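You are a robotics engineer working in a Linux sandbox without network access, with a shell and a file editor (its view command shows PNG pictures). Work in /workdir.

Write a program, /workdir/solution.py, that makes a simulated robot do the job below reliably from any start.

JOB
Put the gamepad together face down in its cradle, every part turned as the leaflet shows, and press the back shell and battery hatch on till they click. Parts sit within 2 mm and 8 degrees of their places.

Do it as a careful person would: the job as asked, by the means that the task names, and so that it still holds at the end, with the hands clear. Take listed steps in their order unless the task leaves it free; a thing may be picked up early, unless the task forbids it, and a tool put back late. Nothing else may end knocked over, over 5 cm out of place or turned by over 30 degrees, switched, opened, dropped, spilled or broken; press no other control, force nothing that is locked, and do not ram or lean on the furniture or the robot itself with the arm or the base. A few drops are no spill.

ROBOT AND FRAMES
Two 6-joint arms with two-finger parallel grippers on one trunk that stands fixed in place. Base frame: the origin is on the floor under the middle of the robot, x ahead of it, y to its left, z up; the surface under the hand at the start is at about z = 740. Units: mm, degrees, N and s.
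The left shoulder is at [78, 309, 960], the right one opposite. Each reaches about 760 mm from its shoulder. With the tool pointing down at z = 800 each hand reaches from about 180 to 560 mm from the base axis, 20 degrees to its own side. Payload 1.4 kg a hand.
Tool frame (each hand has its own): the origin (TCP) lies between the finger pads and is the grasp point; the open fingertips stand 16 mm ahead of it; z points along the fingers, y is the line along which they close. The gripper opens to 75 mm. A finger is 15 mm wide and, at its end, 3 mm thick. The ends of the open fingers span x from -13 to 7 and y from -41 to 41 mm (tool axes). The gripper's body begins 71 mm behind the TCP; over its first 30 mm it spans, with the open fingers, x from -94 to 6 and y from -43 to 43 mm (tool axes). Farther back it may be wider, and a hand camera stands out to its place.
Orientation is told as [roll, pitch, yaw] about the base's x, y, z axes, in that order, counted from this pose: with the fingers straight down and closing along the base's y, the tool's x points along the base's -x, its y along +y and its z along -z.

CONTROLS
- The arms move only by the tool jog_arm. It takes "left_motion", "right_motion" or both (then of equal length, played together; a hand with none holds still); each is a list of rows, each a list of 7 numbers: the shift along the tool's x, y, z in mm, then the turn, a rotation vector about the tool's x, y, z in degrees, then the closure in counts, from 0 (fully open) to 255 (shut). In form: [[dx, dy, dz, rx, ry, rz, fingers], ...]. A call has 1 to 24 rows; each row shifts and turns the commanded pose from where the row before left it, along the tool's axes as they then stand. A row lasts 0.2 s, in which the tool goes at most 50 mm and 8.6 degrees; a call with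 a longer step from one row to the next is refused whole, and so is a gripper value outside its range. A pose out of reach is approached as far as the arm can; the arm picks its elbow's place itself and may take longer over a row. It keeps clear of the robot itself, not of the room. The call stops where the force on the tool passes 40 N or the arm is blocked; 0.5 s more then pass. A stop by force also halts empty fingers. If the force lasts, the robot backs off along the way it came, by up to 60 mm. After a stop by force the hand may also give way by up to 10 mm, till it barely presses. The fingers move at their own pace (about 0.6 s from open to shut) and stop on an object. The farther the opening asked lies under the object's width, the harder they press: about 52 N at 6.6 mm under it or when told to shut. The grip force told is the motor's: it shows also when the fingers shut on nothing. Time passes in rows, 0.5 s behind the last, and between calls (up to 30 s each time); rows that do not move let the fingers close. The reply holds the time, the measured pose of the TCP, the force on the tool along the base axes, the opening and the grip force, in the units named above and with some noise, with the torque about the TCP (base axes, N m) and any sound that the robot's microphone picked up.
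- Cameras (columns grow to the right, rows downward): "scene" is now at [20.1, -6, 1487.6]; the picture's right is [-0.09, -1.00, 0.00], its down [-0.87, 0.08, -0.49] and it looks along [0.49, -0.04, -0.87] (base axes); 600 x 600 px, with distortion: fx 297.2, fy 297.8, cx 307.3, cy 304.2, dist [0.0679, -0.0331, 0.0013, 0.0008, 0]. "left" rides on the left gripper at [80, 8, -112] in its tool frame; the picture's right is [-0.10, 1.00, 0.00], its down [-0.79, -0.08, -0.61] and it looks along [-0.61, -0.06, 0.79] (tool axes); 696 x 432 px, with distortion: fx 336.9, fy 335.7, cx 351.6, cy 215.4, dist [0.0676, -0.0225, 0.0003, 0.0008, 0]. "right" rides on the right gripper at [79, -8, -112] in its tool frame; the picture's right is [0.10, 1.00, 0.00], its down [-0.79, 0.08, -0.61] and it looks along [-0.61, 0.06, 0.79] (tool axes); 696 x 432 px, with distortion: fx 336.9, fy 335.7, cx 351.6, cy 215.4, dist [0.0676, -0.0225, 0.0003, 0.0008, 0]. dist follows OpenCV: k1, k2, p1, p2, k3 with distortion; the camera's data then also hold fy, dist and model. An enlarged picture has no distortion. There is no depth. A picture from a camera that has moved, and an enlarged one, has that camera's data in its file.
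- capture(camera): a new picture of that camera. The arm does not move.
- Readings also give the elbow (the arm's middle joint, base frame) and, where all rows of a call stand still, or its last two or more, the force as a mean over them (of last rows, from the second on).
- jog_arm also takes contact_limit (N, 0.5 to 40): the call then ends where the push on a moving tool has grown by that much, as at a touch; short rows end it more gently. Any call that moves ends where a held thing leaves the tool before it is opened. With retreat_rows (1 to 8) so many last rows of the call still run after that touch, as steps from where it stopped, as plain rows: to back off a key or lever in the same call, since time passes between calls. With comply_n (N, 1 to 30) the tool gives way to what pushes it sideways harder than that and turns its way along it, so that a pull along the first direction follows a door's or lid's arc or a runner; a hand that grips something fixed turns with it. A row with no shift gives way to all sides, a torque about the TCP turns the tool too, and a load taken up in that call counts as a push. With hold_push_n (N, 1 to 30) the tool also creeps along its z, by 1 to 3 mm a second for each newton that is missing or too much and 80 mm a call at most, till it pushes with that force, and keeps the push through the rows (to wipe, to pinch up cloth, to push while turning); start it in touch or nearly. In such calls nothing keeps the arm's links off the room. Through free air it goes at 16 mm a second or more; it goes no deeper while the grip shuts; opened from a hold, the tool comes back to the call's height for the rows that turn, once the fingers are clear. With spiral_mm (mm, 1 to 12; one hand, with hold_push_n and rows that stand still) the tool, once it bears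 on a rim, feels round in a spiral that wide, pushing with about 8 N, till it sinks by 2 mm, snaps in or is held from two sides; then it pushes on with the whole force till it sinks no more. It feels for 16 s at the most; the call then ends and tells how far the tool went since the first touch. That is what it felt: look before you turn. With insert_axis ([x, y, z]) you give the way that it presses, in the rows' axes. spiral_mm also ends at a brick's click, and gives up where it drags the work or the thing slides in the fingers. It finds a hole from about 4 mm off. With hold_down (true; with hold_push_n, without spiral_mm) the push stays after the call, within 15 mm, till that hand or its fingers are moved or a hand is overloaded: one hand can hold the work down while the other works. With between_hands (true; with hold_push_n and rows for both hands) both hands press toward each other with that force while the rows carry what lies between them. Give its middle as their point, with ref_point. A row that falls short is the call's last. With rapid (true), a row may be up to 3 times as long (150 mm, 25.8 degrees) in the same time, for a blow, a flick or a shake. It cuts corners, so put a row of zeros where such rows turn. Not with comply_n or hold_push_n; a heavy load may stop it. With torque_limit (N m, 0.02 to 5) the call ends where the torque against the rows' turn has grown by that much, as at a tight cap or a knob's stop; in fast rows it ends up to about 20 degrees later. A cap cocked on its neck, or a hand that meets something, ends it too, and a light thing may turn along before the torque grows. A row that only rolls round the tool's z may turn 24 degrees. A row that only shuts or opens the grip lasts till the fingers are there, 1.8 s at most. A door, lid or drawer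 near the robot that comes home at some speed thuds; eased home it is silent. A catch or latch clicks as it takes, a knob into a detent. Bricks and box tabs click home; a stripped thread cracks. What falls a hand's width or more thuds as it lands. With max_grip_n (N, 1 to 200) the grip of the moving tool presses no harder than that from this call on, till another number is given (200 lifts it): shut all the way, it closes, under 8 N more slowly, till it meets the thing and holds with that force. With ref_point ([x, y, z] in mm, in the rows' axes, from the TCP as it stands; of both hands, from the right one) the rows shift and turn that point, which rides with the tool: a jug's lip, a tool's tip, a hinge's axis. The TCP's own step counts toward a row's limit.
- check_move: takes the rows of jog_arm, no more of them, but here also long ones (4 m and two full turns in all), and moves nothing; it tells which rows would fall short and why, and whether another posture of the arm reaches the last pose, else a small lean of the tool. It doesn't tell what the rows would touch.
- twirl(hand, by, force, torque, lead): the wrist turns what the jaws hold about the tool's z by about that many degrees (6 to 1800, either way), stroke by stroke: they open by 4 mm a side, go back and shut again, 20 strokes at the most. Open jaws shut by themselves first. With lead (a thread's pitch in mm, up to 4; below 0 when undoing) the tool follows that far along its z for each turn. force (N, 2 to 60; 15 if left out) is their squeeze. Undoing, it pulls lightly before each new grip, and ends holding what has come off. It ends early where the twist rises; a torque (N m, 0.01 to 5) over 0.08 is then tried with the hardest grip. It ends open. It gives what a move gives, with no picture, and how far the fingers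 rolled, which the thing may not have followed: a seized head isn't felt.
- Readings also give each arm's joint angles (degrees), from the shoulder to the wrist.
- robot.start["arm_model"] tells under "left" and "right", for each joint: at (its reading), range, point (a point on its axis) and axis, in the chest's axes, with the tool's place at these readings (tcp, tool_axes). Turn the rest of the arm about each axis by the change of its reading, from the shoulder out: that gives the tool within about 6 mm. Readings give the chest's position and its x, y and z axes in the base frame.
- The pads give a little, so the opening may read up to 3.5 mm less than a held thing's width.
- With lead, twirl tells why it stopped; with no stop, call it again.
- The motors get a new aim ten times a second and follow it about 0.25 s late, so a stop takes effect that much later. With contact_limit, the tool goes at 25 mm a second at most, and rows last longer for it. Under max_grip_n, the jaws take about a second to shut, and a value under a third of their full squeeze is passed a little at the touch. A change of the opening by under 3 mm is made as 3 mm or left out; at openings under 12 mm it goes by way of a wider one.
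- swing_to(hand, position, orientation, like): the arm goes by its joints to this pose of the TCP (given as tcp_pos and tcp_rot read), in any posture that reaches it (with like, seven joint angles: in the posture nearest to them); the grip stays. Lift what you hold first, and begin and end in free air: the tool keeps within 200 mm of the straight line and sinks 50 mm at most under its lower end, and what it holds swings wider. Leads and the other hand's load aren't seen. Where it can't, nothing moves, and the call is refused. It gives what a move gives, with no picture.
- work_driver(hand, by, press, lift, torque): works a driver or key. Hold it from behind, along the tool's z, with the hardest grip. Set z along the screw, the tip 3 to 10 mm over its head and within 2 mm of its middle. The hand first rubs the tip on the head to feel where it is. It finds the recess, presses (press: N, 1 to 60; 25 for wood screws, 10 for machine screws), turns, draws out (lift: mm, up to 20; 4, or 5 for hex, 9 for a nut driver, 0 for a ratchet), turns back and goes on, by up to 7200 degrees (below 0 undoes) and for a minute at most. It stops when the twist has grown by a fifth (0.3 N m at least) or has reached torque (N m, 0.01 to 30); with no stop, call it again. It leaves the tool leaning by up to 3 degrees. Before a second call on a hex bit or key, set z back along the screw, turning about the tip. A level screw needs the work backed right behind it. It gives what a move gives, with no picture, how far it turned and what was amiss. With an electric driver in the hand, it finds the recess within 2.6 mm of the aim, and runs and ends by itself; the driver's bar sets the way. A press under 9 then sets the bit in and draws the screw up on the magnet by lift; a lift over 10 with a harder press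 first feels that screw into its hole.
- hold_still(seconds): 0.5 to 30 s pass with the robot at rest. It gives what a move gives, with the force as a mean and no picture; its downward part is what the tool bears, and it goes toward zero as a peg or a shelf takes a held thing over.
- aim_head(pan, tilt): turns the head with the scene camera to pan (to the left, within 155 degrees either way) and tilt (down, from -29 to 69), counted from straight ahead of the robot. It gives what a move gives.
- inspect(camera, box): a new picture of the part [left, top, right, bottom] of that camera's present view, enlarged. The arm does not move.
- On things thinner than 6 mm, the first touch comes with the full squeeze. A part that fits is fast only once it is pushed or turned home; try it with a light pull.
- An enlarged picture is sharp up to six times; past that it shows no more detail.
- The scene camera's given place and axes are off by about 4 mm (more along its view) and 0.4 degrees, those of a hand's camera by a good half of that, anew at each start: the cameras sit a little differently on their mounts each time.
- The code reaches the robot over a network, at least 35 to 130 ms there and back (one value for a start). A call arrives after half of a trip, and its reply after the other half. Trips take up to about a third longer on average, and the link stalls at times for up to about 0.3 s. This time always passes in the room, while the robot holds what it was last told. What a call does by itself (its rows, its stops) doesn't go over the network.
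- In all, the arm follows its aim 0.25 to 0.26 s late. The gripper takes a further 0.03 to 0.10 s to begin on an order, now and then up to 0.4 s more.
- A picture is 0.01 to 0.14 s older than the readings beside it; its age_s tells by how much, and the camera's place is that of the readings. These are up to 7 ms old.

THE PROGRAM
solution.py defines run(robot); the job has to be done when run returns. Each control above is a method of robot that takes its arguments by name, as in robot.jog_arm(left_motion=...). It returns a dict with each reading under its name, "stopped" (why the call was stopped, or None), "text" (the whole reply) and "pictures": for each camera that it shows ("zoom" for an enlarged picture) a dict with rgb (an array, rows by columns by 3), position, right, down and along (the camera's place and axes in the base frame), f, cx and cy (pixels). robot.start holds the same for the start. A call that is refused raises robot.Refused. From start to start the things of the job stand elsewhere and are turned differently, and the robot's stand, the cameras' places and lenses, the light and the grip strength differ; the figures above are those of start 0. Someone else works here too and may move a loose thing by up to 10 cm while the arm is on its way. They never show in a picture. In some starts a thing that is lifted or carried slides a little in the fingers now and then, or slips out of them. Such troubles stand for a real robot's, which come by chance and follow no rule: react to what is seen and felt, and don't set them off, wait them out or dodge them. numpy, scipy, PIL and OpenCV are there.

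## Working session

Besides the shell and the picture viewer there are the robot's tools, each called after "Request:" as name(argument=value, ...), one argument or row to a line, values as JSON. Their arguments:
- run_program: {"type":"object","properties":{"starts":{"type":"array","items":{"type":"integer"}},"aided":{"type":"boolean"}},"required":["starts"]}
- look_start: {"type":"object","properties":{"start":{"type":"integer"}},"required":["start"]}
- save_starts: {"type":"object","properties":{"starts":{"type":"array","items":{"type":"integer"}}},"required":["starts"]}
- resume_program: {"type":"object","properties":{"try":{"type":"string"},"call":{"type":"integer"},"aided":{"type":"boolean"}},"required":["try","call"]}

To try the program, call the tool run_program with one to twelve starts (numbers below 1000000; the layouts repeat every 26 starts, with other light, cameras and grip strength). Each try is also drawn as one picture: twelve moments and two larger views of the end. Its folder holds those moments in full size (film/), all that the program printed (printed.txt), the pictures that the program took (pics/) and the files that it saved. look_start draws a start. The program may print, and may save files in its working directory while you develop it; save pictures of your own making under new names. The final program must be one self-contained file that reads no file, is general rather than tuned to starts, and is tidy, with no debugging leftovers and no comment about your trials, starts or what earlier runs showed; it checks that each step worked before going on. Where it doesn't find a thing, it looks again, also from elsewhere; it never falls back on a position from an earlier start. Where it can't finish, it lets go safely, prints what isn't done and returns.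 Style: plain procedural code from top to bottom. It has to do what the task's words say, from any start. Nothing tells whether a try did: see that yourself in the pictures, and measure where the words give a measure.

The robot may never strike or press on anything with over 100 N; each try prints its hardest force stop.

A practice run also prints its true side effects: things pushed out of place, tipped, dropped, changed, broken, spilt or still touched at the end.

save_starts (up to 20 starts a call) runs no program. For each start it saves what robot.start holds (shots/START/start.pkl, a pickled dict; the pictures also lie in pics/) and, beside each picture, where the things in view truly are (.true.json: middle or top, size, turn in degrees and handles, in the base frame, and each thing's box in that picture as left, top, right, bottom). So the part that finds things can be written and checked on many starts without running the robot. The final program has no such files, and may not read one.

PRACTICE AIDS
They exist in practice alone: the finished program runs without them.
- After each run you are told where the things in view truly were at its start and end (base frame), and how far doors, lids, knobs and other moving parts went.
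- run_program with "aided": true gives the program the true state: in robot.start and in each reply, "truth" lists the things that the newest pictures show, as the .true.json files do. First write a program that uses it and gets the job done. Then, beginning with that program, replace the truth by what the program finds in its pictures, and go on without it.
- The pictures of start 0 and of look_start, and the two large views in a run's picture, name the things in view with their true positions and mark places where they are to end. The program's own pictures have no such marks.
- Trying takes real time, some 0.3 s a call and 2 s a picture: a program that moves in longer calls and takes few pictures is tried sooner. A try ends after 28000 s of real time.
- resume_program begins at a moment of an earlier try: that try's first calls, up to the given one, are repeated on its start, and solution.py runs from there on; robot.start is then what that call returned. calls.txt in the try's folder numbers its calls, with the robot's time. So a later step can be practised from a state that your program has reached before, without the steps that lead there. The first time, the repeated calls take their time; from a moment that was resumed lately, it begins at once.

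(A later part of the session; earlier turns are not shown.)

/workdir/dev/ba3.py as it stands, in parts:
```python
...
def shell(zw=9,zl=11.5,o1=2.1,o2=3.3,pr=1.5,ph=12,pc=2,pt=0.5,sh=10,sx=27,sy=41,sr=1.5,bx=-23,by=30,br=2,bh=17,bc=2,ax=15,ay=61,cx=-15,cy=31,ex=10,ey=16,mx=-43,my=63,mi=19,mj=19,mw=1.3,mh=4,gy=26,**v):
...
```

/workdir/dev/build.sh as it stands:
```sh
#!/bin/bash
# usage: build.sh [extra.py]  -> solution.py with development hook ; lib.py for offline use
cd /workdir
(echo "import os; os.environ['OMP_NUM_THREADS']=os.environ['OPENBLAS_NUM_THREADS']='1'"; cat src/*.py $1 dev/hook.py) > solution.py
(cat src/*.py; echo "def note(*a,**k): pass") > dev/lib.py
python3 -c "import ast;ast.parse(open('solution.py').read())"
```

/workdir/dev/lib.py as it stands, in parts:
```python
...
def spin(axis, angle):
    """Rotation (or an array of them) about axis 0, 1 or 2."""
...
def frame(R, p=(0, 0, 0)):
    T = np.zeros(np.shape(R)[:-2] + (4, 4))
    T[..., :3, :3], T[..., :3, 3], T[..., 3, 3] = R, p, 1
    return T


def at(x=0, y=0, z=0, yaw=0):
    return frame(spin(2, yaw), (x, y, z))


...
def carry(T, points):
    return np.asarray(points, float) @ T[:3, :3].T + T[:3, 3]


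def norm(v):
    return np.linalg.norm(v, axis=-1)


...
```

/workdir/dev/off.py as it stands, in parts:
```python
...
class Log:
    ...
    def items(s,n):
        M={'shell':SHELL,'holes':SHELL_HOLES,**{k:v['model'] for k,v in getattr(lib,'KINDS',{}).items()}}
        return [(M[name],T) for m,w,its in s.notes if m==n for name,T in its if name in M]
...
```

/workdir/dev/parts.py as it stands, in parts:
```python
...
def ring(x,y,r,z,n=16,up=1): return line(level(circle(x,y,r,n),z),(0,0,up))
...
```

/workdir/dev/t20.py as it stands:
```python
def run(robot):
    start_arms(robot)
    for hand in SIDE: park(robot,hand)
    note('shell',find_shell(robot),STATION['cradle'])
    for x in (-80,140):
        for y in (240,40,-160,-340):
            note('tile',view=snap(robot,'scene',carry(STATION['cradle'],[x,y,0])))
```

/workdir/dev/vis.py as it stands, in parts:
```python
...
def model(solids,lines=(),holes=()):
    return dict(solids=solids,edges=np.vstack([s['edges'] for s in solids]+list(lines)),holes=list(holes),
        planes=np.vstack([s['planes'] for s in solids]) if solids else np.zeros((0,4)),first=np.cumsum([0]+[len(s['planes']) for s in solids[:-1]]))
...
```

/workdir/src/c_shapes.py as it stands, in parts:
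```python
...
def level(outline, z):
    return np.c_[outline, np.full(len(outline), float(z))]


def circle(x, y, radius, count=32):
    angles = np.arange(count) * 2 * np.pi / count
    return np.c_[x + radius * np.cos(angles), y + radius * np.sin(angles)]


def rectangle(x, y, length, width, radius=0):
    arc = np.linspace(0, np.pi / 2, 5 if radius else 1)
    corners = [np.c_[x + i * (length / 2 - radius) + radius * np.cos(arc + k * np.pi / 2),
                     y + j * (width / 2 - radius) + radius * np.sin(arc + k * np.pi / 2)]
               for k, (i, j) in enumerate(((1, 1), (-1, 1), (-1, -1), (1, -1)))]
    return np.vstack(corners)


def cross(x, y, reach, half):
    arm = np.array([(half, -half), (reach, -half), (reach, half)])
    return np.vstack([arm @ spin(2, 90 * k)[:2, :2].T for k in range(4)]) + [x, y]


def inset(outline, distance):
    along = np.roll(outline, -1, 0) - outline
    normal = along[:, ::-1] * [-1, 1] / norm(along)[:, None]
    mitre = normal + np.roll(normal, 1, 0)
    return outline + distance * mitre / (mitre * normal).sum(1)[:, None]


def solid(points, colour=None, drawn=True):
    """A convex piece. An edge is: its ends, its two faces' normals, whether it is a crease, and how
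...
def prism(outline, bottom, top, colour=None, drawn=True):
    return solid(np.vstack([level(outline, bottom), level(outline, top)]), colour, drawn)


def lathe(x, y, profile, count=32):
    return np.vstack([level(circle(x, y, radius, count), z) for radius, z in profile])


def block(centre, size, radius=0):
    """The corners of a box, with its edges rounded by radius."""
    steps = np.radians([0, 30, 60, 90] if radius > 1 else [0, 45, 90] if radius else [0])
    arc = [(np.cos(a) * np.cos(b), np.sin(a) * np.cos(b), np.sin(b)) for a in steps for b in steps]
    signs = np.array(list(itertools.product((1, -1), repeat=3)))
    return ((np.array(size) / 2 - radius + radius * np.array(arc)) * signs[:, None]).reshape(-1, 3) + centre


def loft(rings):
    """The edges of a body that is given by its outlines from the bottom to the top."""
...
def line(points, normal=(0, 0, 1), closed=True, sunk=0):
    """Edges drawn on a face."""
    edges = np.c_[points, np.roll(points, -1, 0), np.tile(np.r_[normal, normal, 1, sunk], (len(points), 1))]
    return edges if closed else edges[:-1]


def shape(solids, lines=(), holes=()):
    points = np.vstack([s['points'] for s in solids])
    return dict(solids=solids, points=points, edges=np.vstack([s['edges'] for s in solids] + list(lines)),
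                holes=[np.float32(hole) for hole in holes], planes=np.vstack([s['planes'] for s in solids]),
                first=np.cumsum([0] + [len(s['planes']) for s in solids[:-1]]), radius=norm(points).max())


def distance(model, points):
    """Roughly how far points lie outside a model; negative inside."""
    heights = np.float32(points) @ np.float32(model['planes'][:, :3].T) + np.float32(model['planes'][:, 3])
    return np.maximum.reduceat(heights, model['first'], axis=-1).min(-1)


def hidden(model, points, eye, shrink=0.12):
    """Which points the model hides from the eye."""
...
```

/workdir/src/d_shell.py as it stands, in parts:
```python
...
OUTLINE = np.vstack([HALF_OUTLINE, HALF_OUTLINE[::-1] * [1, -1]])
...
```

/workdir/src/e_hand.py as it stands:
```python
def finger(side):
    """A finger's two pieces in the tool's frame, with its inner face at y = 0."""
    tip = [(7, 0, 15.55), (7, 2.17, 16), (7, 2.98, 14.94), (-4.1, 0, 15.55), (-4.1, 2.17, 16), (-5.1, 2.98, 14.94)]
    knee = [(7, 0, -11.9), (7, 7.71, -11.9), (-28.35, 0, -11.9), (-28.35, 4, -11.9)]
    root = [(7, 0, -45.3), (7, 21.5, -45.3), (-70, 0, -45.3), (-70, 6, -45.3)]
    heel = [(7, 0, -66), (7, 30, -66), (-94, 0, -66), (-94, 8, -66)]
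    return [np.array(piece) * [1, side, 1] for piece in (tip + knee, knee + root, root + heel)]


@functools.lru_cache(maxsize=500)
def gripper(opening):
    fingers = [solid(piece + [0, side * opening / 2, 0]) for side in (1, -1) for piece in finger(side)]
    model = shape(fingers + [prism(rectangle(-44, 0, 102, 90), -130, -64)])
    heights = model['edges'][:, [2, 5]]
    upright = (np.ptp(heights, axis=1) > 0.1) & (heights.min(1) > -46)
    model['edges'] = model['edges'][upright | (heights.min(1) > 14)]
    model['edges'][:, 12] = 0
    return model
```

Request:
run_program(
  starts=[0,2,3,4,5,6,7,8,9,10,11,12],
  aided=true,
)

```text
start 0: the program ran to its end; ended at 8 s after 12 calls; force stops 0; side effects: none; picture: runs/014_start0/film.png
truly, at the start (base frame, mm): pad button middle [373.0, 71.0, 757.0], turned -142.0 degrees; pad button middle [369.0, 248.0, 757.0], turned 126.0 degrees; pad button middle [615.0, 226.0, 757.0], turned 110.0 degrees; home button middle [534.0, -22.0, 757.0], turned 8.0 degrees; pad button middle [505.0, 213.0, 757.0], turned -83.0 degrees; large contact pad middle [550.0, 195.0, 759.0], turned -82.0 degrees; shoulder button middle [637.0, 255.0, 756.0], turned -3.0 degrees; rumble motor middle [397.0, -165.0, 758.0], turned -80.0 degrees; menu button middle [434.0, 247.0, 757.0], turned 6.0 degrees; large contact pad middle [550.0, 125.0, 759.0], turned -102.0 degrees; shoulder button middle [603.0, 88.0, 756.0], turned 79.0 degrees; rumble motor middle [377.0, -230.0, 758.0], turned -138.0 degrees; direction pad middle [510.0, 254.0, 757.0], turned 42.0 degrees; small contact pad middle [615.0, 165.0, 759.0], turned -98.0 degrees; gamepad circuit board middle [600.0, -65.0, 760.0], turned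 -86.0 degrees; penlight cell middle [444.0, -201.0, 760.0], turned 96.0 degrees
truly, at the end (base frame, mm): pad button middle [373.0, 71.0, 757.0], turned -142.0 degrees; pad button middle [369.0, 248.0, 757.0], turned 126.0 degrees; pad button middle [615.0, 226.0, 757.0], turned 110.0 degrees; home button middle [534.0, -22.0, 757.0], turned 8.0 degrees; pad button middle [505.0, 213.0, 757.0], turned -83.0 degrees; menu button middle [679.0, 92.0, 747.0], turned 84.0 degrees; large contact pad middle [550.0, 195.0, 759.0], turned -82.0 degrees; shoulder button middle [637.0, 255.0, 756.0], turned -3.0 degrees; rumble motor middle [397.0, -165.0, 758.0], turned -80.0 degrees; menu button middle [434.0, 247.0, 757.0], turned 6.0 degrees; large contact pad middle [550.0, 125.0, 759.0], turned -102.0 degrees; shoulder button middle [603.0, 88.0, 756.0], turned 79.0 degrees; rumble motor middle [377.0, -230.0, 758.0], turned -138.0 degrees; direction pad middle [510.0, 254.0, 757.0], turned 42.0 degrees; small contact pad middle [615.0, 165.0, 759.0], turned -98.0 degrees; gamepad circuit board middle [600.0, -65.0, 760.0], turned -86.0 degrees
real 19 cpu 1

start 2: the program ran to its end; ended at 9 s after 12 calls; force stops 0; side effects: none; picture: runs/014_start2/film.png
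truly, at the start (base frame, mm): pad button middle [243.0, 246.0, 747.0], turned 119.0 degrees; pad button middle [282.0, 138.0, 757.0], turned 91.0 degrees; pad button middle [406.0, 256.0, 757.0], turned -1.0 degrees; home button middle [464.0, 154.0, 757.0], turned 130.0 degrees; pad button middle [430.0, 122.0, 757.0], turned 1.0 degrees; menu button middle [312.0, 352.0, 757.0], turned 51.0 degrees; large contact pad middle [450.0, 295.0, 759.0], turned -82.0 degrees; shoulder button middle [442.0, 26.0, 756.0], turned 80.0 degrees; rumble motor middle [273.0, -152.0, 758.0], turned 5.0 degrees; menu button middle [457.0, 351.0, 757.0], turned -67.0 degrees; large contact pad middle [450.0, 225.0, 759.0], turned -102.0 degrees; shoulder button middle [495.0, 204.0, 756.0], turned 83.0 degrees; rumble motor middle [472.0, -148.0, 758.0], turned 105.0 degrees; direction pad middle [395.0, 338.0, 757.0], turned 22.0 degrees; small contact pad middle [515.0, 265.0, 759.0], turned -98.0 degrees; gamepad circuit board middle [500.0, 35.0, 760.0], turned -86.0 degrees
truly, at the end (base frame, mm): pad button middle [243.0, 246.0, 747.0], turned 119.0 degrees; pad button middle [282.0, 138.0, 757.0], turned 91.0 degrees; pad button middle [406.0, 256.0, 757.0], turned -1.0 degrees; home button middle [464.0, 154.0, 757.0], turned 130.0 degrees; pad button middle [430.0, 122.0, 757.0], turned 1.0 degrees; menu button middle [312.0, 352.0, 757.0], turned 51.0 degrees; large contact pad middle [450.0, 295.0, 759.0], turned -82.0 degrees; shoulder button middle [442.0, 26.0, 756.0], turned 80.0 degrees; rumble motor middle [273.0, -152.0, 758.0], turned 5.0 degrees; menu button middle [457.0, 351.0, 757.0], turned -67.0 degrees; large contact pad middle [450.0, 225.0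, 759.0], turned -102.0 degrees; shoulder button middle [495.0, 204.0, 756.0], turned 83.0 degrees; rumble motor middle [472.0, -148.0, 758.0], turned 105.0 degrees; direction pad middle [395.0, 338.0, 757.0], turned 22.0 degrees; small contact pad middle [515.0, 265.0, 759.0], turned -98.0 degrees; gamepad circuit board middle [500.0, 35.0, 760.0], turned -86.0 degrees
real 14 cpu 1

start 3: the program ran to its end; ended at 8 s after 12 calls; force stops 0; side effects: none; picture: runs/014_start3/film.png
truly, at the start (base frame, mm): pad button middle [361.0, 226.0, 757.0], turned 25.0 degrees; pad button middle [361.0, -4.0, 757.0], turned 169.0 degrees; pad button middle [604.0, 254.0, 757.0], turned -22.0 degrees; home button middle [492.0, 248.0, 757.0], turned -164.0 degrees; pad button middle [457.0, 247.0, 757.0], turned -177.0 degrees; menu button middle [417.0, 246.0, 757.0], turned 93.0 degrees; large contact pad middle [550.0, 195.0, 759.0], turned -82.0 degrees; shoulder button middle [603.0, 95.0, 756.0], turned 111.0 degrees; rumble motor middle [428.0, -333.0, 758.0], turned 30.0 degrees; menu button middle [445.0, 210.0, 759.0], turned -90.0 degrees; large contact pad middle [550.0, 125.0, 759.0], turned -102.0 degrees; shoulder button middle [585.0, 34.0, 756.0], turned -125.0 degrees; rumble motor middle [378.0, -237.0, 758.0], turned 4.0 degrees; direction pad middle [539.0, 266.0, 757.0], turned 4.0 degrees; small contact pad middle [615.0, 165.0, 759.0], turned -98.0 degrees; gamepad circuit board middle [600.0, -65.0, 760.0], turned -86.0 degrees
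truly, at the end (base frame, mm): pad button middle [361.0, 226.0, 757.0], turned 25.0 degrees; pad button middle [361.0, -4.0, 757.0], turned 169.0 degrees; pad button middle [604.0, 254.0, 757.0], turned -22.0 degrees; home button middle [492.0, 248.0, 757.0], turned -164.0 degrees; pad button middle [457.0, 247.0, 757.0], turned -177.0 degrees; menu button middle [417.0, 246.0, 757.0], turned 93.0 degrees; large contact pad middle [550.0, 195.0, 759.0], turned -82.0 degrees; shoulder button middle [603.0, 95.0, 756.0], turned 111.0 degrees; rumble motor middle [428.0, -333.0, 758.0], turned 30.0 degrees; menu button middle [445.0, 210.0, 759.0], turned -90.0 degrees; large contact pad middle [550.0, 125.0, 759.0], turned -102.0 degrees; shoulder button middle [585.0, 34.0, 756.0], turned -125.0 degrees; rumble motor middle [378.0, -237.0, 758.0], turned 4.0 degrees; direction pad middle [539.0, 266.0, 757.0], turned 4.0 degrees; small contact pad middle [615.0, 165.0, 759.0], turned -98.0 degrees; gamepad circuit board middle [600.0, -65.0, 760.0], turned -86.0 degrees
real 14 cpu 1

start 4: the program ran to its end; ended at 8 s after 12 calls; force stops 0; side effects: none; picture: runs/014_start4/film.png
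truly, at the start (base frame, mm): pad button middle [344.0, -67.0, 747.0], turned -74.0 degrees; pad button middle [343.0, 166.0, 747.0], turned 120.0 degrees; pad button middle [537.0, -51.0, 757.0], turned -70.0 degrees; home button middle [618.0, -28.0, 757.0], turned 178.0 degrees; pad button middle [536.0, -15.0, 757.0], turned 106.0 degrees; menu button middle [411.0, 195.0, 757.0], turned 127.0 degrees; large contact pad middle [550.0, 145.0, 759.0], turned -82.0 degrees; shoulder button middle [531.0, 214.0, 756.0], turned -76.0 degrees; rumble motor middle [384.0, -262.0, 758.0], turned 16.0 degrees; menu button middle [623.0, 174.0, 757.0], turned -25.0 degrees; large contact pad middle [550.0, 75.0, 759.0], turned -102.0 degrees; shoulder button middle [620.0, 62.0, 756.0], turned -157.0 degrees; rumble motor middle [489.0, -301.0, 758.0], turned -165.0 degrees; direction pad middle [577.0, 211.0, 757.0], turned 64.0 degrees; small contact pad middle [615.0, 115.0, 759.0], turned -98.0 degrees; gamepad circuit board middle [600.0, -115.0, 760.0], turned -86.0 degrees
truly, at the end (base frame, mm): pad button middle [344.0, -67.0, 747.0], turned -74.0 degrees; pad button middle [343.0, 166.0, 747.0], turned 120.0 degrees; pad button middle [537.0, -51.0, 757.0], turned -70.0 degrees; home button middle [618.0, -28.0, 757.0], turned 178.0 degrees; pad button middle [536.0, -15.0, 757.0], turned 106.0 degrees; menu button middle [411.0, 195.0, 757.0], turned 127.0 degrees; large contact pad middle [550.0, 145.0, 759.0], turned -82.0 degrees; shoulder button middle [531.0, 214.0, 756.0], turned -76.0 degrees; rumble motor middle [384.0, -262.0, 758.0], turned 16.0 degrees; menu button middle [623.0, 174.0, 757.0], turned -25.0 degrees; large contact pad middle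 [550.0, 75.0, 759.0], turned -102.0 degrees; shoulder button middle [620.0, 62.0, 756.0], turned -157.0 degrees; rumble motor middle [489.0, -301.0, 758.0], turned -165.0 degrees; direction pad middle [577.0, 211.0, 757.0], turned 64.0 degrees; small contact pad middle [615.0, 115.0, 759.0], turned -98.0 degrees; gamepad circuit board middle [600.0, -115.0, 760.0], turned -86.0 degrees
real 14 cpu 1

start 5: the program ran to its end; ended at 8 s after 12 calls; force stops 0; side effects: none; picture: runs/014_start5/film.png
truly, at the start (base frame, mm): pad button middle [256.0, 361.0, 757.0], turned -3.0 degrees; pad button middle [264.0, 223.0, 757.0], turned 66.0 degrees; pad button middle [542.0, 198.0, 757.0], turned -178.0 degrees; home button middle [329.0, 338.0, 756.0], turned 20.0 degrees; pad button middle [517.0, 310.0, 757.0], turned 154.0 degrees; menu button middle [307.0, 364.0, 757.0], turned -154.0 degrees; large contact pad middle [450.0, 295.0, 759.0], turned -82.0 degrees; shoulder button middle [472.0, 132.0, 756.0], turned -12.0 degrees; rumble motor middle [571.0, -129.0, 749.0], turned 59.0 degrees; menu button middle [343.0, 275.0, 757.0], turned -115.0 degrees; large contact pad middle [450.0, 225.0, 759.0], turned -102.0 degrees; shoulder button middle [509.0, 187.0, 756.0], turned 10.0 degrees; rumble motor middle [390.0, -244.0, 758.0], turned -125.0 degrees; direction pad middle [393.0, 305.0, 757.0], turned -75.0 degrees; small contact pad middle [515.0, 265.0, 759.0], turned -98.0 degrees; gamepad circuit board middle [500.0, 35.0, 760.0], turned -86.0 degrees
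truly, at the end (base frame, mm): pad button middle [256.0, 361.0, 757.0], turned -3.0 degrees; pad button middle [264.0, 223.0, 757.0], turned 66.0 degrees; pad button middle [542.0, 198.0, 757.0], turned -178.0 degrees; home button middle [329.0, 338.0, 756.0], turned 20.0 degrees; menu button middle [307.0, 364.0, 757.0], turned -154.0 degrees; large contact pad middle [450.0, 295.0, 759.0], turned -82.0 degrees; shoulder button middle [472.0, 132.0, 756.0], turned -12.0 degrees; rumble motor middle [571.0, -129.0, 749.0], turned 59.0 degrees; menu button middle [343.0, 275.0, 757.0], turned -115.0 degrees; large contact pad middle [450.0, 225.0, 759.0], turned -102.0 degrees; shoulder button middle [509.0, 187.0, 756.0], turned 10.0 degrees; rumble motor middle [390.0, -244.0, 758.0], turned -125.0 degrees; direction pad middle [393.0, 305.0, 757.0], turned -75.0 degrees; small contact pad middle [515.0, 265.0, 759.0], turned -98.0 degrees; gamepad circuit board middle [500.0, 35.0, 760.0], turned -86.0 degrees; penlight cell middle [439.0, -32.0, 757.0], turned -114.0 degrees
real 13 cpu 1

start 6: the program ran to its end; ended at 9 s after 12 calls; force stops 0; side effects: none; picture: runs/014_start6/film.png
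truly, at the start (base frame, mm): pad button middle [328.0, 103.0, 757.0], turned 37.0 degrees; pad button middle [314.0, 317.0, 757.0], turned -128.0 degrees; pad button middle [491.0, 34.0, 757.0], turned -12.0 degrees; home button middle [395.0, 230.0, 757.0], turned -112.0 degrees; pad button middle [480.0, 85.0, 757.0], turned 85.0 degrees; menu button middle [316.0, 249.0, 757.0], turned 58.0 degrees; large contact pad middle [500.0, 245.0, 759.0], turned -82.0 degrees; shoulder button middle [520.0, 95.0, 756.0], turned -68.0 degrees; rumble motor middle [321.0, -100.0, 758.0], turned -171.0 degrees; menu button middle [549.0, 147.0, 757.0], turned 60.0 degrees; large contact pad middle [500.0, 175.0, 759.0], turned -102.0 degrees; shoulder button middle [417.0, 130.0, 756.0], turned 84.0 degrees; rumble motor middle [337.0, -157.0, 758.0], turned -132.0 degrees; direction pad middle [568.0, 306.0, 757.0], turned 63.0 degrees; small contact pad middle [565.0, 215.0, 759.0], turned -98.0 degrees; gamepad circuit board middle [550.0, -15.0, 760.0], turned -86.0 degrees
truly, at the end (base frame, mm): pad button middle [328.0, 103.0, 757.0], turned 37.0 degrees; pad button middle [314.0, 317.0, 757.0], turned -128.0 degrees; pad button middle [491.0, 34.0, 757.0], turned -12.0 degrees; home button middle [395.0, 230.0, 757.0], turned -112.0 degrees; pad button middle [480.0, 85.0, 757.0], turned 85.0 degrees; menu button middle [316.0, 249.0, 757.0], turned 58.0 degrees; large contact pad middle [500.0, 245.0, 759.0], turned -82.0 degrees; shoulder button middle [520.0, 95.0, 756.0], turned -68.0 degrees; rumble motor middle [321.0, -100.0, 758.0], turned -171.0 degrees; menu button middle [549.0, 147.0, 757.0], turned 60.0 degrees; large contact pad middle [500.0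, 175.0, 759.0], turned -102.0 degrees; shoulder button middle [417.0, 130.0, 756.0], turned 84.0 degrees; rumble motor middle [337.0, -157.0, 758.0], turned -132.0 degrees; direction pad middle [568.0, 306.0, 757.0], turned 63.0 degrees; small contact pad middle [565.0, 215.0, 759.0], turned -98.0 degrees; gamepad circuit board middle [550.0, -15.0, 760.0], turned -86.0 degrees
real 16 cpu 1

start 7: the program ran to its end; ended at 9 s after 12 calls; force stops 0; side effects: none; picture: runs/014_start7/film.png
truly, at the start (base frame, mm): pad button middle [298.0, 218.0, 746.0], turned 73.0 degrees; pad button middle [416.0, 261.0, 757.0], turned -6.0 degrees; home button middle [561.0, 266.0, 757.0], turned -144.0 degrees; pad button middle [540.0, -48.0, 757.0], turned 139.0 degrees; menu button middle [706.0, 215.0, 747.0], turned 20.0 degrees; large contact pad middle [550.0, 195.0, 759.0], turned -82.0 degrees; shoulder button middle [614.0, 220.0, 756.0], turned 116.0 degrees; rumble motor middle [464.0, -354.0, 758.0], turned -160.0 degrees; menu button middle [448.0, 176.0, 757.0], turned 164.0 degrees; large contact pad middle [550.0, 125.0, 759.0], turned -102.0 degrees; shoulder button middle [567.0, 74.0, 756.0], turned -76.0 degrees; rumble motor middle [513.0, -356.0, 758.0], turned -142.0 degrees; direction pad middle [488.0, 239.0, 757.0], turned -153.0 degrees; small contact pad middle [615.0, 165.0, 759.0], turned -98.0 degrees; gamepad circuit board middle [600.0, -65.0, 760.0], turned -86.0 degrees; penlight cell middle [450.0, -180.0, 758.0], turned -90.0 degrees
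truly, at the end (base frame, mm): pad button middle [298.0, 218.0, 746.0], turned 73.0 degrees; pad button middle [416.0, 261.0, 757.0], turned -6.0 degrees; pad button middle [644.0, 111.0, 757.0], turned -28.0 degrees; home button middle [561.0, 266.0, 757.0], turned -144.0 degrees; pad button middle [540.0, -48.0, 757.0], turned 139.0 degrees; menu button middle [706.0, 215.0, 747.0], turned 20.0 degrees; large contact pad middle [550.0, 195.0, 759.0], turned -82.0 degrees; shoulder button middle [614.0, 220.0, 756.0], turned 116.0 degrees; rumble motor middle [464.0, -354.0, 758.0], turned -160.0 degrees; menu button middle [448.0, 176.0, 757.0], turned 164.0 degrees; large contact pad middle [550.0, 125.0, 759.0], turned -102.0 degrees; shoulder button middle [567.0, 74.0, 756.0], turned -76.0 degrees; rumble motor middle [513.0, -356.0, 758.0], turned -142.0 degrees; direction pad middle [488.0, 239.0, 757.0], turned -153.0 degrees; small contact pad middle [615.0, 165.0, 759.0], turned -98.0 degrees; gamepad circuit board middle [600.0, -65.0, 760.0], turned -86.0 degrees
real 19 cpu 1

start 8: the program ran to its end; ended at 8 s after 12 calls; force stops 0; side effects: none; picture: runs/014_start8/film.png
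truly, at the start (base frame, mm): pad button middle [248.0, 182.0, 747.0], turned -6.0 degrees; pad button middle [412.0, 415.0, 757.0], turned 150.0 degrees; home button middle [463.0, 193.0, 757.0], turned 148.0 degrees; pad button middle [425.0, 193.0, 757.0], turned 114.0 degrees; menu button middle [298.0, 397.0, 757.0], turned 157.0 degrees; large contact pad middle [450.0, 345.0, 759.0], turned -82.0 degrees; shoulder button middle [400.0, 232.0, 756.0], turned -133.0 degrees; rumble motor middle [564.0, -9.0, 754.0], turned -117.0 degrees; menu button middle [538.0, 394.0, 757.0], turned 83.0 degrees; large contact pad middle [450.0, 275.0, 759.0], turned -102.0 degrees; shoulder button middle [433.0, 59.0, 756.0], turned 114.0 degrees; rumble motor middle [379.0, -153.0, 758.0], turned -148.0 degrees; direction pad middle [379.0, 339.0, 757.0], turned 151.0 degrees; small contact pad middle [515.0, 315.0, 759.0], turned -98.0 degrees; gamepad circuit board middle [500.0, 85.0, 760.0], turned -86.0 degrees; penlight cell middle [481.0, -47.0, 757.0], turned 65.0 degrees
truly, at the end (base frame, mm): pad button middle [248.0, 182.0, 747.0], turned -6.0 degrees; pad button middle [412.0, 415.0, 757.0], turned 150.0 degrees; home button middle [463.0, 193.0, 757.0], turned 148.0 degrees; pad button middle [425.0, 193.0, 757.0], turned 114.0 degrees; menu button middle [298.0, 397.0, 757.0], turned 157.0 degrees; large contact pad middle [450.0, 345.0, 759.0], turned -82.0 degrees; shoulder button middle [400.0, 232.0, 756.0], turned -133.0 degrees; rumble motor middle [564.0, -9.0, 754.0], turned -117.0 degrees; menu button middle [538.0, 394.0, 757.0], turned 83.0 degrees; large contact pad middle [450.0, 275.0, 759.0], turned -102.0 degrees; shoulder button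 middle [433.0, 59.0, 756.0], turned 114.0 degrees; rumble motor middle [379.0, -153.0, 758.0], turned -148.0 degrees; direction pad middle [379.0, 339.0, 757.0], turned 151.0 degrees; small contact pad middle [515.0, 315.0, 759.0], turned -98.0 degrees; gamepad circuit board middle [500.0, 85.0, 760.0], turned -86.0 degrees; penlight cell middle [481.0, -47.0, 757.0], turned 65.0 degrees
real 14 cpu 1

start 9: the program ran to its end; ended at 9 s after 12 calls; force stops 0; side effects: none; picture: runs/014_start9/film.png
truly, at the start (base frame, mm): pad button middle [424.0, 325.0, 757.0], turned -29.0 degrees; pad button middle [363.0, 270.0, 757.0], turned 114.0 degrees; pad button middle [460.0, 403.0, 757.0], turned 75.0 degrees; home button middle [615.0, 201.0, 757.0], turned 117.0 degrees; pad button middle [542.0, 96.0, 757.0], turned -178.0 degrees; menu button middle [651.0, 355.0, 757.0], turned -4.0 degrees; large contact pad middle [550.0, 345.0, 759.0], turned -82.0 degrees; shoulder button middle [538.0, 20.0, 756.0], turned -108.0 degrees; rumble motor middle [674.0, -56.0, 752.0], turned -74.0 degrees; menu button middle [498.0, 249.0, 757.0], turned 4.0 degrees; large contact pad middle [550.0, 277.0, 759.0], turned -102.0 degrees; shoulder button middle [560.0, -82.0, 756.0], turned -76.0 degrees; rumble motor middle [400.0, -204.0, 758.0], turned 62.0 degrees; direction pad middle [628.0, 401.0, 757.0], turned 7.0 degrees; small contact pad middle [615.0, 315.0, 759.0], turned -98.0 degrees; gamepad circuit board middle [600.0, 85.0, 760.0], turned -86.0 degrees
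truly, at the end (base frame, mm): pad button middle [424.0, 325.0, 757.0], turned -29.0 degrees; pad button middle [363.0, 270.0, 757.0], turned 114.0 degrees; pad button middle [460.0, 403.0, 757.0], turned 75.0 degrees; home button middle [615.0, 201.0, 757.0], turned 117.0 degrees; pad button middle [542.0, 96.0, 757.0], turned -178.0 degrees; large contact pad middle [550.0, 345.0, 759.0], turned -82.0 degrees; shoulder button middle [538.0, 20.0, 756.0], turned -108.0 degrees; rumble motor middle [674.0, -56.0, 752.0], turned -74.0 degrees; menu button middle [498.0, 249.0, 757.0], turned 4.0 degrees; large contact pad middle [550.0, 277.0, 759.0], turned -102.0 degrees; shoulder button middle [560.0, -82.0, 756.0], turned -76.0 degrees; rumble motor middle [400.0, -204.0, 758.0], turned 62.0 degrees; direction pad middle [628.0, 401.0, 757.0], turned 7.0 degrees; small contact pad middle [615.0, 315.0, 759.0], turned -98.0 degrees; gamepad circuit board middle [600.0, 85.0, 760.0], turned -86.0 degrees; penlight cell middle [544.0, 180.0, 757.0], turned -171.0 degrees
real 20 cpu 1

start 10: the program ran to its end; ended at 9 s after 12 calls; force stops 0; side effects: none; picture: runs/014_start10/film.png
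truly, at the start (base frame, mm): pad button middle [398.0, 141.0, 747.0], turned 70.0 degrees; pad button middle [499.0, 240.0, 757.0], turned 114.0 degrees; home button middle [504.0, 311.0, 757.0], turned 61.0 degrees; pad button middle [673.0, 292.0, 757.0], turned 177.0 degrees; menu button middle [450.0, 260.0, 759.0], turned -90.0 degrees; large contact pad middle [600.0, 245.0, 759.0], turned -82.0 degrees; shoulder button middle [561.0, 291.0, 756.0], turned 172.0 degrees; rumble motor middle [422.0, -224.0, 758.0], turned -41.0 degrees; menu button middle [576.0, 42.0, 757.0], turned 20.0 degrees; large contact pad middle [600.0, 175.0, 759.0], turned -102.0 degrees; shoulder button middle [518.0, 136.0, 756.0], turned 178.0 degrees; rumble motor middle [561.0, -198.0, 758.0], turned 18.0 degrees; direction pad middle [608.0, 85.0, 757.0], turned -113.0 degrees; small contact pad middle [665.0, 215.0, 759.0], turned -98.0 degrees; gamepad circuit board middle [650.0, -15.0, 760.0], turned -86.0 degrees; penlight cell middle [500.0, -130.0, 758.0], turned -90.0 degrees
truly, at the end (base frame, mm): pad button middle [398.0, 141.0, 747.0], turned 70.0 degrees; home button middle [504.0, 311.0, 757.0], turned 61.0 degrees; pad button middle [673.0, 292.0, 757.0], turned 177.0 degrees; menu button middle [450.0, 260.0, 759.0], turned -90.0 degrees; large contact pad middle [600.0, 245.0, 759.0], turned -82.0 degrees; shoulder button middle [561.0, 291.0, 756.0], turned 172.0 degrees; rumble motor middle [422.0, -224.0, 758.0], turned -41.0 degrees; menu button middle [576.0, 42.0, 757.0], turned 20.0 degrees; large contact pad middle [600.0, 175.0, 759.0], turned -102.0 degrees; shoulder button middle [518.0, 136.0, 756.0], turned 178.0 degrees; rumble motor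 middle [561.0, -198.0, 758.0], turned 18.0 degrees; direction pad middle [608.0, 85.0, 757.0], turned -113.0 degrees; small contact pad middle [665.0, 215.0, 759.0], turned -98.0 degrees; gamepad circuit board middle [650.0, -15.0, 760.0], turned -86.0 degrees; penlight cell middle [500.0, -130.0, 758.0], turned -90.0 degrees; penlight cell middle [542.0, -130.0, 758.0], turned 90.0 degrees
real 14 cpu 1

start 11: the program ran to its end; ended at 9 s after 12 calls; force stops 0; side effects: none; picture: runs/014_start11/film.png
truly, at the start (base frame, mm): pad button middle [342.0, -18.0, 747.0], turned 156.0 degrees; pad button middle [387.0, 235.0, 757.0], turned 134.0 degrees; pad button middle [435.0, 150.0, 758.0], turned -90.0 degrees; home button middle [503.0, 256.0, 757.0], turned 18.0 degrees; pad button middle [518.0, 75.0, 757.0], turned -155.0 degrees; menu button middle [343.0, 237.0, 747.0], turned -35.0 degrees; large contact pad middle [550.0, 195.0, 759.0], turned -82.0 degrees; shoulder button middle [574.0, 255.0, 756.0], turned -92.0 degrees; rumble motor middle [397.0, -257.0, 758.0], turned 149.0 degrees; menu button middle [634.0, 221.0, 757.0], turned 29.0 degrees; large contact pad middle [550.0, 125.0, 759.0], turned -102.0 degrees; shoulder button middle [594.0, 50.0, 756.0], turned -18.0 degrees; rumble motor middle [480.0, -253.0, 758.0], turned 60.0 degrees; direction pad middle [441.0, 263.0, 757.0], turned -2.0 degrees; small contact pad middle [615.0, 165.0, 759.0], turned -98.0 degrees; gamepad circuit board middle [600.0, -65.0, 760.0], turned -86.0 degrees
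truly, at the end (base frame, mm): pad button middle [342.0, -18.0, 747.0], turned 156.0 degrees; pad button middle [387.0, 235.0, 757.0], turned 134.0 degrees; pad button middle [435.0, 150.0, 758.0], turned -90.0 degrees; pad button middle [518.0, 75.0, 757.0], turned -155.0 degrees; menu button middle [343.0, 237.0, 747.0], turned -35.0 degrees; large contact pad middle [550.0, 195.0, 759.0], turned -82.0 degrees; shoulder button middle [574.0, 255.0, 756.0], turned -92.0 degrees; rumble motor middle [397.0, -257.0, 758.0], turned 149.0 degrees; large contact pad middle [550.0, 125.0, 759.0], turned -102.0 degrees; shoulder button middle [594.0, 50.0, 756.0], turned -18.0 degrees; rumble motor middle [480.0, -253.0, 758.0], turned 60.0 degrees; direction pad middle [441.0, 263.0, 757.0], turned -2.0 degrees; small contact pad middle [615.0, 165.0, 759.0], turned -98.0 degrees; gamepad circuit board middle [600.0, -65.0, 760.0], turned -86.0 degrees; penlight cell middle [450.0, -180.0, 758.0], turned -90.0 degrees; penlight cell middle [492.0, -180.0, 758.0], turned 90.0 degrees
real 21 cpu 1

start 12: the program ran to its end; ended at 8 s after 12 calls; force stops 0; side effects: none; picture: runs/014_start12/film.png
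truly, at the start (base frame, mm): pad button middle [322.0, 111.0, 757.0], turned -159.0 degrees; pad button middle [336.0, 292.0, 757.0], turned -156.0 degrees; pad button middle [590.0, 323.0, 757.0], turned 118.0 degrees; home button middle [500.0, 362.0, 757.0], turned -59.0 degrees; pad button middle [441.0, 287.0, 757.0], turned -123.0 degrees; menu button middle [644.0, 127.0, 747.0], turned -108.0 degrees; large contact pad middle [500.0, 295.0, 759.0], turned -82.0 degrees; shoulder button middle [553.0, 328.0, 756.0], turned -36.0 degrees; rumble motor middle [323.0, -85.0, 758.0], turned -19.0 degrees; menu button middle [575.0, 364.0, 757.0], turned 169.0 degrees; large contact pad middle [500.0, 225.0, 759.0], turned -102.0 degrees; shoulder button middle [515.0, 166.0, 756.0], turned 140.0 degrees; rumble motor middle [398.0, -261.0, 758.0], turned 160.0 degrees; direction pad middle [588.0, 186.0, 757.0], turned -68.0 degrees; small contact pad middle [565.0, 265.0, 759.0], turned -98.0 degrees; gamepad circuit board middle [550.0, 35.0, 760.0], turned -86.0 degrees
truly, at the end (base frame, mm): pad button middle [322.0, 111.0, 757.0], turned -159.0 degrees; pad button middle [336.0, 292.0, 757.0], turned -156.0 degrees; pad button middle [590.0, 323.0, 757.0], turned 118.0 degrees; home button middle [500.0, 362.0, 757.0], turned -59.0 degrees; menu button middle [644.0, 127.0, 747.0], turned -108.0 degrees; large contact pad middle [500.0, 295.0, 759.0], turned -82.0 degrees; shoulder button middle [553.0, 328.0, 756.0], turned -36.0 degrees; rumble motor middle [323.0, -85.0, 758.0], turned -19.0 degrees; menu button middle [575.0, 364.0, 757.0], turned 169.0 degrees; large contact pad middle [500.0, 225.0, 759.0], turned -102.0 degrees; shoulder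 button middle [515.0, 166.0, 756.0], turned 140.0 degrees; rumble motor middle [398.0, -261.0, 758.0], turned 160.0 degrees; direction pad middle [588.0, 186.0, 757.0], turned -68.0 degrees; small contact pad middle [565.0, 265.0, 759.0], turned -98.0 degrees; gamepad circuit board middle [550.0, 35.0, 760.0], turned -86.0 degrees; penlight cell middle [400.0, -80.0, 758.0], turned -90.0 degrees
real 14 cpu 1
```

```bash
cd /workdir
cat > src/d_spare.tmp <<'E'
E
rm src/d_spare.tmp; mv src/e_hand.py src/d1_hand.py; mv src/d_shell.py src/d2_shell.py
python3 - <<'E'
s=open('src/c_shapes.py').read()
s=s.replace('''def shape(solids, lines=(), holes=()):
    points = np.vstack([s['points'] for s in solids])
    return dict(solids=solids,''','''def ring(x, y, radius, z, up=1):
    return line(level(circle(x, y, radius, 16), z), (0, 0, up))


def surface(piece, spacing):
    """Points spread over a convex piece, with their normals."""
    points, normals = [], []
    for (a, b, c), normal in zip(piece['faces'], piece['normals']):
        count = int(1.5 * max(norm(a - b), norm(b - c), norm(c - a)) / spacing) + 1
        i, j = np.triu_indices(count + 1)
        points.append(a + np.outer(i, b - a) / count + np.outer(j - i, c - a) / count)
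        normals.append(np.tile(normal, (len(i), 1)))
    points, normals = np.vstack([piece['points']] + points), np.vstack([0 * piece['points']] + normals)
    kept = np.unique(np.round(points / spacing), axis=0, return_index=True)[1]
    return points[kept], normals[kept]


def shape(solids, lines=(), holes=()):
    points = np.vstack([s['points'] for s in solids])
    return dict(solids=solids,''')
s=s.replace('''def distance(model, points):
    """Roughly how far points lie outside a model; negative inside."""
    heights = np.float32(points) @ np.float32(model['planes'][:, :3].T) + np.float32(model['planes'][:, 3])
    return np.maximum.reduceat(heights, model['first'], axis=-1).min(-1)


''','')
open('src/c_shapes.py','w').write(s)
s=open('src/d1_hand.py').read()
s=s.replace("def finger(side):",'''def finger(side):''').replace("A finger's two pieces","A finger's pieces")
s+='''def hand_points():
    """Points on the hand for clearance checks: close together on the fingertips, farther apart on the
    rest. The fourth column tells which way a point goes as the fingers open."""
    tips, rest = [], []
    for side in (1, -1):
        pieces = [solid(piece) for piece in finger(side)]
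        fine, coarse = surface(pieces[0], 2.2)[0], np.vstack([surface(piece, 11)[0] for piece in pieces])
        tips.append(np.insert(fine[fine[:, 2] > -6], 3, side, axis=1))
        rest.append(np.insert(coarse[coarse[:, 2] < -10], 3, side, axis=1))
    camera = carry(frame(spin(1, -37.6), (87, 0, -121)), block((0, 0, 0), (24, 40, 24)))
    for piece, spacing in ((block((-44, 0, -80), (102, 90, 30)), 25), (block((-44, 0, -150), (60, 60, 110)), 40),
                           (block((40, 0, -120), (80, 24, 10)), 16), (camera, 14)):
        rest.append(np.insert(surface(solid(piece), spacing)[0], 3, 0, axis=1))
    return np.float32(np.vstack(tips)), np.float32(np.vstack(rest))


TIP_POINTS, BODY_POINTS = hand_points()
PINCH = np.array([2, 0, 12.5])


'''
open('src/d1_hand.py','w').write(s)
E
cat > src/e_parts.py <<'E'
# ---------------------------------------------------------------- the parts

# Each part's frame has the front shell's axes when the part is in its place.
COLOURS = dict(mat=(70, 110, 95), yellow=(190, 160, 35), green=(55, 120, 55), red=(170, 55, 50), purple=(85, 45, 125),
               white=(195, 195, 190), grey=(100, 100, 100), black=(50, 50, 50), pink=(190, 140, 160),
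               blue=(140, 170, 200), slate=(68, 68, 75), board=(35, 85, 55), navy=(45, 48, 80), gold=(160, 125, 45),
               ochre=(180, 145, 45), label=(115, 115, 115))
BAY, BACK_TOP = -2.5, 14.8


def button(colour):
    return shape([solid(lathe(0, 0, [(3.47, -7.05), (5.2, -5), (5.2, 1)]), colour),
                  solid(lathe(0, 0, [(6.6, 0), (6.6, 6.45), (6.05, 7)]), colour)])


def menu_button():
    return shape([solid(block((0, 0, -1.55), (4.9, 11.9, 9.1), 1.28), 'grey'),
                  solid(block((0, 0, 3.4), (8.95, 14.97, 6.8), 0.7), 'grey')])


def direction_pad():
    arms = [solid(block((0, 0, -2), size, 1.29), 'black') for size in ((25.8, 8.65, 10), (8.65, 25.8, 10))]
    return shape(arms + [solid(lathe(0, 0, [(15.47, 0), (15.47, 6.4), (14.85, 7)]), 'black')])


def shoulder_button():
    return shape([prism(rectangle(-2, 0, 8.04, 26, 0.87), -6.48, 6.48, 'black'),
                  solid(block((3.9, 0, 0), (3.8, 25.7, 12.7), 1.6), 'black')],
                 [ring(-3, 0, 2.04, 6.48), ring(-3, 0, 2.04, -6.48, -1)])


def contact_pad(outline, colour, holes, dots, radius):
    return shape([prism(outline, -2.5, 2.5, colour)], [ring(x, y, radius, 2.5) for x, y in dots] +
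                 [ring(x, y, 2.11, 2.5 * up, up) for x, y in holes for up in (1, -1)])


def motor():
    weight, disc = block((-13, 0, 2), (6.07, 12.4, 6.07), 3.03), lathe(0, 0, [(5.55, 8), (5.55, 9.66)], 16)
    return shape([solid(block((0, 0, 0), (18.04, 18.04, 15.95), 2.93), 'black'), solid(weight, 'gold'),
                  solid(disc @ spin(1, 90).T), prism(rectangle(0, 0, 12.04, 12.04), 7, 8, 'label')])


def circuit_board():
    board = prism(rectangle(0, 0, 50, 128, 3.3), -1.6, 0, 'board')
    board['edges'] = board['edges'][board['edges'][:, [2, 5]].min(1) == 0]
    tops = ((-21.95, 0, 6, 23.8, 3.7, 'white'), (20.85, 0, 7, 17.7, 3.2, None), (0, 0, 13.9, 13.9, 1.55, 'black'),
            (3, -35, 13.95, 18, 1.9, None))
    return shape([board] + [prism(rectangle(*top[:4]), -0.5, *top[4:]) for top in tops],
                 [ring(-20.5, y, 2.38, 0) for y in (30, -30)])


def back_shell():
    rings = [level(inset(OUTLINE, step), z) for step, z in ((0.3, 0), (0.3, 10.8), (1.7, 12.5), (5, BACK_TOP))]
    x, y = OUTLINE.T
    solids = [solid(np.vstack([r[some] for r in rings]), 'slate', drawn=False)
              for some in (x > -33.5, (y > 37) & (x < 5), (y < -37) & (x < 5))]
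    outer, inner = rectangle(BAY, 0, 35.2, 52.6), rectangle(BAY, 0, 32.2, 50.4)
    solids += [prism(np.vstack([outer[[i, i - 1]], inner[[i, i - 1]]]), 14, 20.5, drawn=False) for i in range(4)]
    solids += [prism(rectangle(BAY, 0, 2.6, 51), 14, 21)]
    lines = [loft(rings), loft([level(outer, BACK_TOP), level(outer, 20.5)])]
    for side in (1, -1):
        lines += [line(level(cross(BAY + side * 8.74, -side * 18.1, 3.64, 1), 15)),
                  line(level(rectangle(BAY + side * 8.74, side * 18.1, 2, 7.28), 15))]
    return shape(solids, lines)


def cell():
    profiles = (([(6.3, -24.46), (7.08, -23.7), (7.08, 9.44)], 'navy'), ([(2.7, 23), (2.7, 25.25)], None),
                ([(7.08, 9.44), (7.08, 23.7), (6.3, 24.46)], 'ochre'))
    return shape([solid(lathe(0, 0, profile) @ spin(0, -90).T, colour) for profile, colour in profiles])


def hatch():
    return shape([prism(rectangle(0, 0, 39.7, 58, 0.6), -8.3, 8.3, 'slate')],
                 [line(level(rectangle(0, y, 20, 1.3), 8.3)) for y in (-6, -2, 2, 6)])


def turns(axis, count):
    return spin(axis, np.arange(count) * 360 / count)


def grip(centre, axes, width, slack=2.5, cost=0):
    """Ways to pinch a part: where, along which axis, how wide it is there, how much higher the pinch
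    may lie, and how unwelcome it is."""
    return [np.r_[centre, axis, width, slack, cost] for axis in axes]


def kind(model, colour, grips, symmetries, rests, entry, drop, lever, force=12):
    """entry: height over its place at which the part meets its guides; drop: from how high it may be
    let go; lever: distance of the guides from its middle; rests: the axes on which it can stand."""
    grips = np.array(grips)
    closing = grips[:, 3:6]
    across = np.cross(closing, [0.36, 0.48, 0.8])
    across = np.where(abs(closing[:, 2:]) < 0.5, np.cross(closing, [0, 0, 1]), across)
    across /= norm(across)[:, None]
    R = np.stack([across, closing, np.cross(across, closing)], -1)[:, None] @ turns(1, 72)
    standing = dict(zip(('+z', '-z', '+y', '-y', '+x', '-x'), [*spin(0, [0, 180, 90, -90]), *spin(1, [-90, 90])]))
    lies = {}
    for lie in np.vstack([turns(2, 24) @ standing[up] for up in rests.split()]):
        lies.setdefault(min(tuple(same.round(2).ravel()) for same in lie @ symmetries), lie)
    spacing = max(2, model['radius'] / 9)
    skin = [(*surface(piece, spacing), piece['colour']) for piece in model['solids']]
    return dict(model=model, colour=colour, grips=grips, grasps=frame(R, grips[:, None, :3] - R @ PINCH),
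                symmetries=frame(symmetries), lies=np.array(list(lies.values())), entry=entry, drop=drop, lever=lever,
                force=force, skin=np.vstack([s[0] for s in skin]), normals=np.vstack([s[1] for s in skin]),
                tints=np.vstack([np.tile(COLOURS.get(s[2], (0, 0, 0)), (len(s[0]), 1)) for s in skin]))


def catalogue():
    x, y, z = ([axis, -axis] for axis in np.eye(3))
    round_, one, all_ways = turns(2, 24)[:, 0], turns(2, 1), '+z -z +y -y +x -x'
    corners, dots = list(itertools.product((15, -15), repeat=2)), [(13, 0), (-13, 0), (0, 13), (0, -13)]
    large = contact_pad(rectangle(0, 0, 40, 40, 7), 'pink', corners, dots, 3.2)
    small = contact_pad(rectangle(0, 0, 29, 42, 4), 'blue', [(8.5, 16), (8.5, -16)],
                        [(7.5, 0), (-7.5, 11), (-7.5, -11)], 2.8)
    board_grips = sum((grip((0, k, 0.3), x, 50, 1, abs(k) / 20) for k in (0, 20, -20)), [])
    kinds = {
        'back shell': kind(back_shell(), 'slate', grip((BAY, 0, 19), x, 35.2, 2) + grip((BAY, 0, 19), y, 52.6, 2),
                           one, '+z', 3, 0, 70, 30),
        'circuit board': kind(circuit_board(), 'board', board_grips + grip((-22, 0, 3), y, 23.8, 2, 1.5),
                              one, '+z', 6.5, 2, 35, 20),
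        'hatch': kind(hatch(), 'slate', grip((0, 0, 3), x, 39.7, 3) + grip((0, 0, 3), y, 58, 3),
                      turns(2, 2), '+z', 7, 0, 30, 20),
        'large pad': kind(large, 'pink', grip((0, 0, 0), x + y, 40, 2), turns(2, 4), '+z -z', 5, 1.5, 21, 8),
        'small pad': kind(small, 'blue', grip((0, 0, 0), x, 29, 2) + grip((0, 0, 0), y, 42, 2),
                          one, '+z -z', 5, 1.5, 18, 8),
        'cell': kind(cell(), 'navy', grip((0, 0, 0), turns(1, 24)[:, 0], 14.2, 1.5) + grip((0, 0.4, 0), y, 49.7, 3, 0.5),
                     turns(1, 24), '+z +y', 7, 4, 20),
        'direction pad': kind(direction_pad(), 'black', grip((0, 0, 3.5), round_, 31), turns(2, 4), '+z -z', 7.1, 3, 13),
        'motor': kind(motor(), 'black', grip((0, 0, 1), y, 18, 4) + grip((0, 0, 0), z, 16, 4) +
                      grip((-3.2, 0, 2), x, 25.7, 2, 3), one, '+z -z +y -y -x', 3.5, 1.5, 9),
        'shoulder button': kind(shoulder_button(), 'black', grip((0, 0, 0), x, 11.8, 5) + grip((-1, 0, 0), y, 26, 5),
                                turns(0, 2), all_ways, 10, 4, 10),
        'menu button': kind(menu_button(), 'grey', grip((0, 0, 3.4), x, 9) + grip((0, 0, 3.4), y, 15),
                            turns(2, 2), all_ways, 6.1, 2.5, 6)}
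    for colour in ('yellow', 'green', 'red', 'purple', 'white'):
        kinds[colour + ' button'] = kind(button(colour), colour, grip((0, 0, 3.5), round_, 13.2), turns(2, 24),
                                         '+z -z +y', 7, 3, 0)
    return kinds


KINDS = catalogue()

# The leaflet's steps: each part and its place. The cells and the hatch go on the back shell.
STEPS = [('yellow button', at(13, 46)), ('green button', at(0, 59)), ('red button', at(0, 33)),
         ('purple button', at(-13, 46)), ('menu button', at(-6, 11)), ('menu button', at(-6, -11)),
         ('white button', at(9, 0)), ('direction pad', at(0, -46)),
         ('shoulder button', at(30.5, 41, 6.5)), ('shoulder button', at(30.5, -41, 6.5)),
         ('large pad', at(0, 46, 9.5)), ('large pad', at(0, -46, 9.5)), ('small pad', at(1.5, 0, 9.5)),
         ('motor', at(-43, 63, 8)), ('motor', at(-43, -63, 8)), ('circuit board', at(-4, 0, 13.6)),
         ('back shell', at(0, 0, 9)),
         ('cell', at(BAY + 8.6, 0.4, BACK_TOP + 7.1, 180)), ('cell', at(BAY - 8.6, -0.4, BACK_TOP + 7.1)),
         ('hatch', at(BAY, 0, BACK_TOP + 8.3))]


E
dev/build.sh dev/t20.py; cd dev; cat > t21.py <<'E'
from off import *
t=time.time(); print(len(TIP_POINTS),len(BODY_POINTS))
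for n,k in KINDS.items(): print(n,len(k['lies']),k['grasps'].shape[:2],len(k['skin']),len(k['model']['edges']),len(k['model']['planes']),end='; ')
E
time python3 t21.py; python3 - <<'E'
from off import *
L=Log('014_start3'); print([(c,len(t)) for c,t in L.d['truth']]); print(L.d['truth'][-1][1][0])
E
```

```text
478 420
back shell 24 (4, 72) 350 434 208; circuit board 24 (8, 72) 151 100 46; hatch 12 (4, 72) 474 76 22; large pad 12 (4, 72) 498 252 22; small pad 48 (4, 72) 426 172 22; cell 25 (26, 72) 446 416 166; direction pad 12 (24, 72) 1197 592 294; motor 120 (6, 72) 691 492 252; shoulder button 72 (4, 72) 516 308 136; menu button 72 (4, 72) 240 332 176; yellow button 26 (24, 72) 288 320 132; green button 26 (24, 72) 288 320 132; red button 26 (24, 72) 288 320 132; purple button 26 (24, 72) 288 320 132; white button 26 (24, 72) 288 320 132; [(1, 16), (2, 16), (3, 16), (4, 16), (5, 16), (6, 16), (7, 16), (8, 16), (9, 16), (10, 16), (11, 16), (12, 16)]
{'name': 'pad button', 'centre': [361.0, 226.0, 757.0], 'size': [13.0, 13.0, 14.0], 'yaw': 25.0, 'tilt': 0, 'foot_top_z': [750.0, 764.0]}
real	0m1.566s
user	0m1.224s
sys	0m0.129s
```

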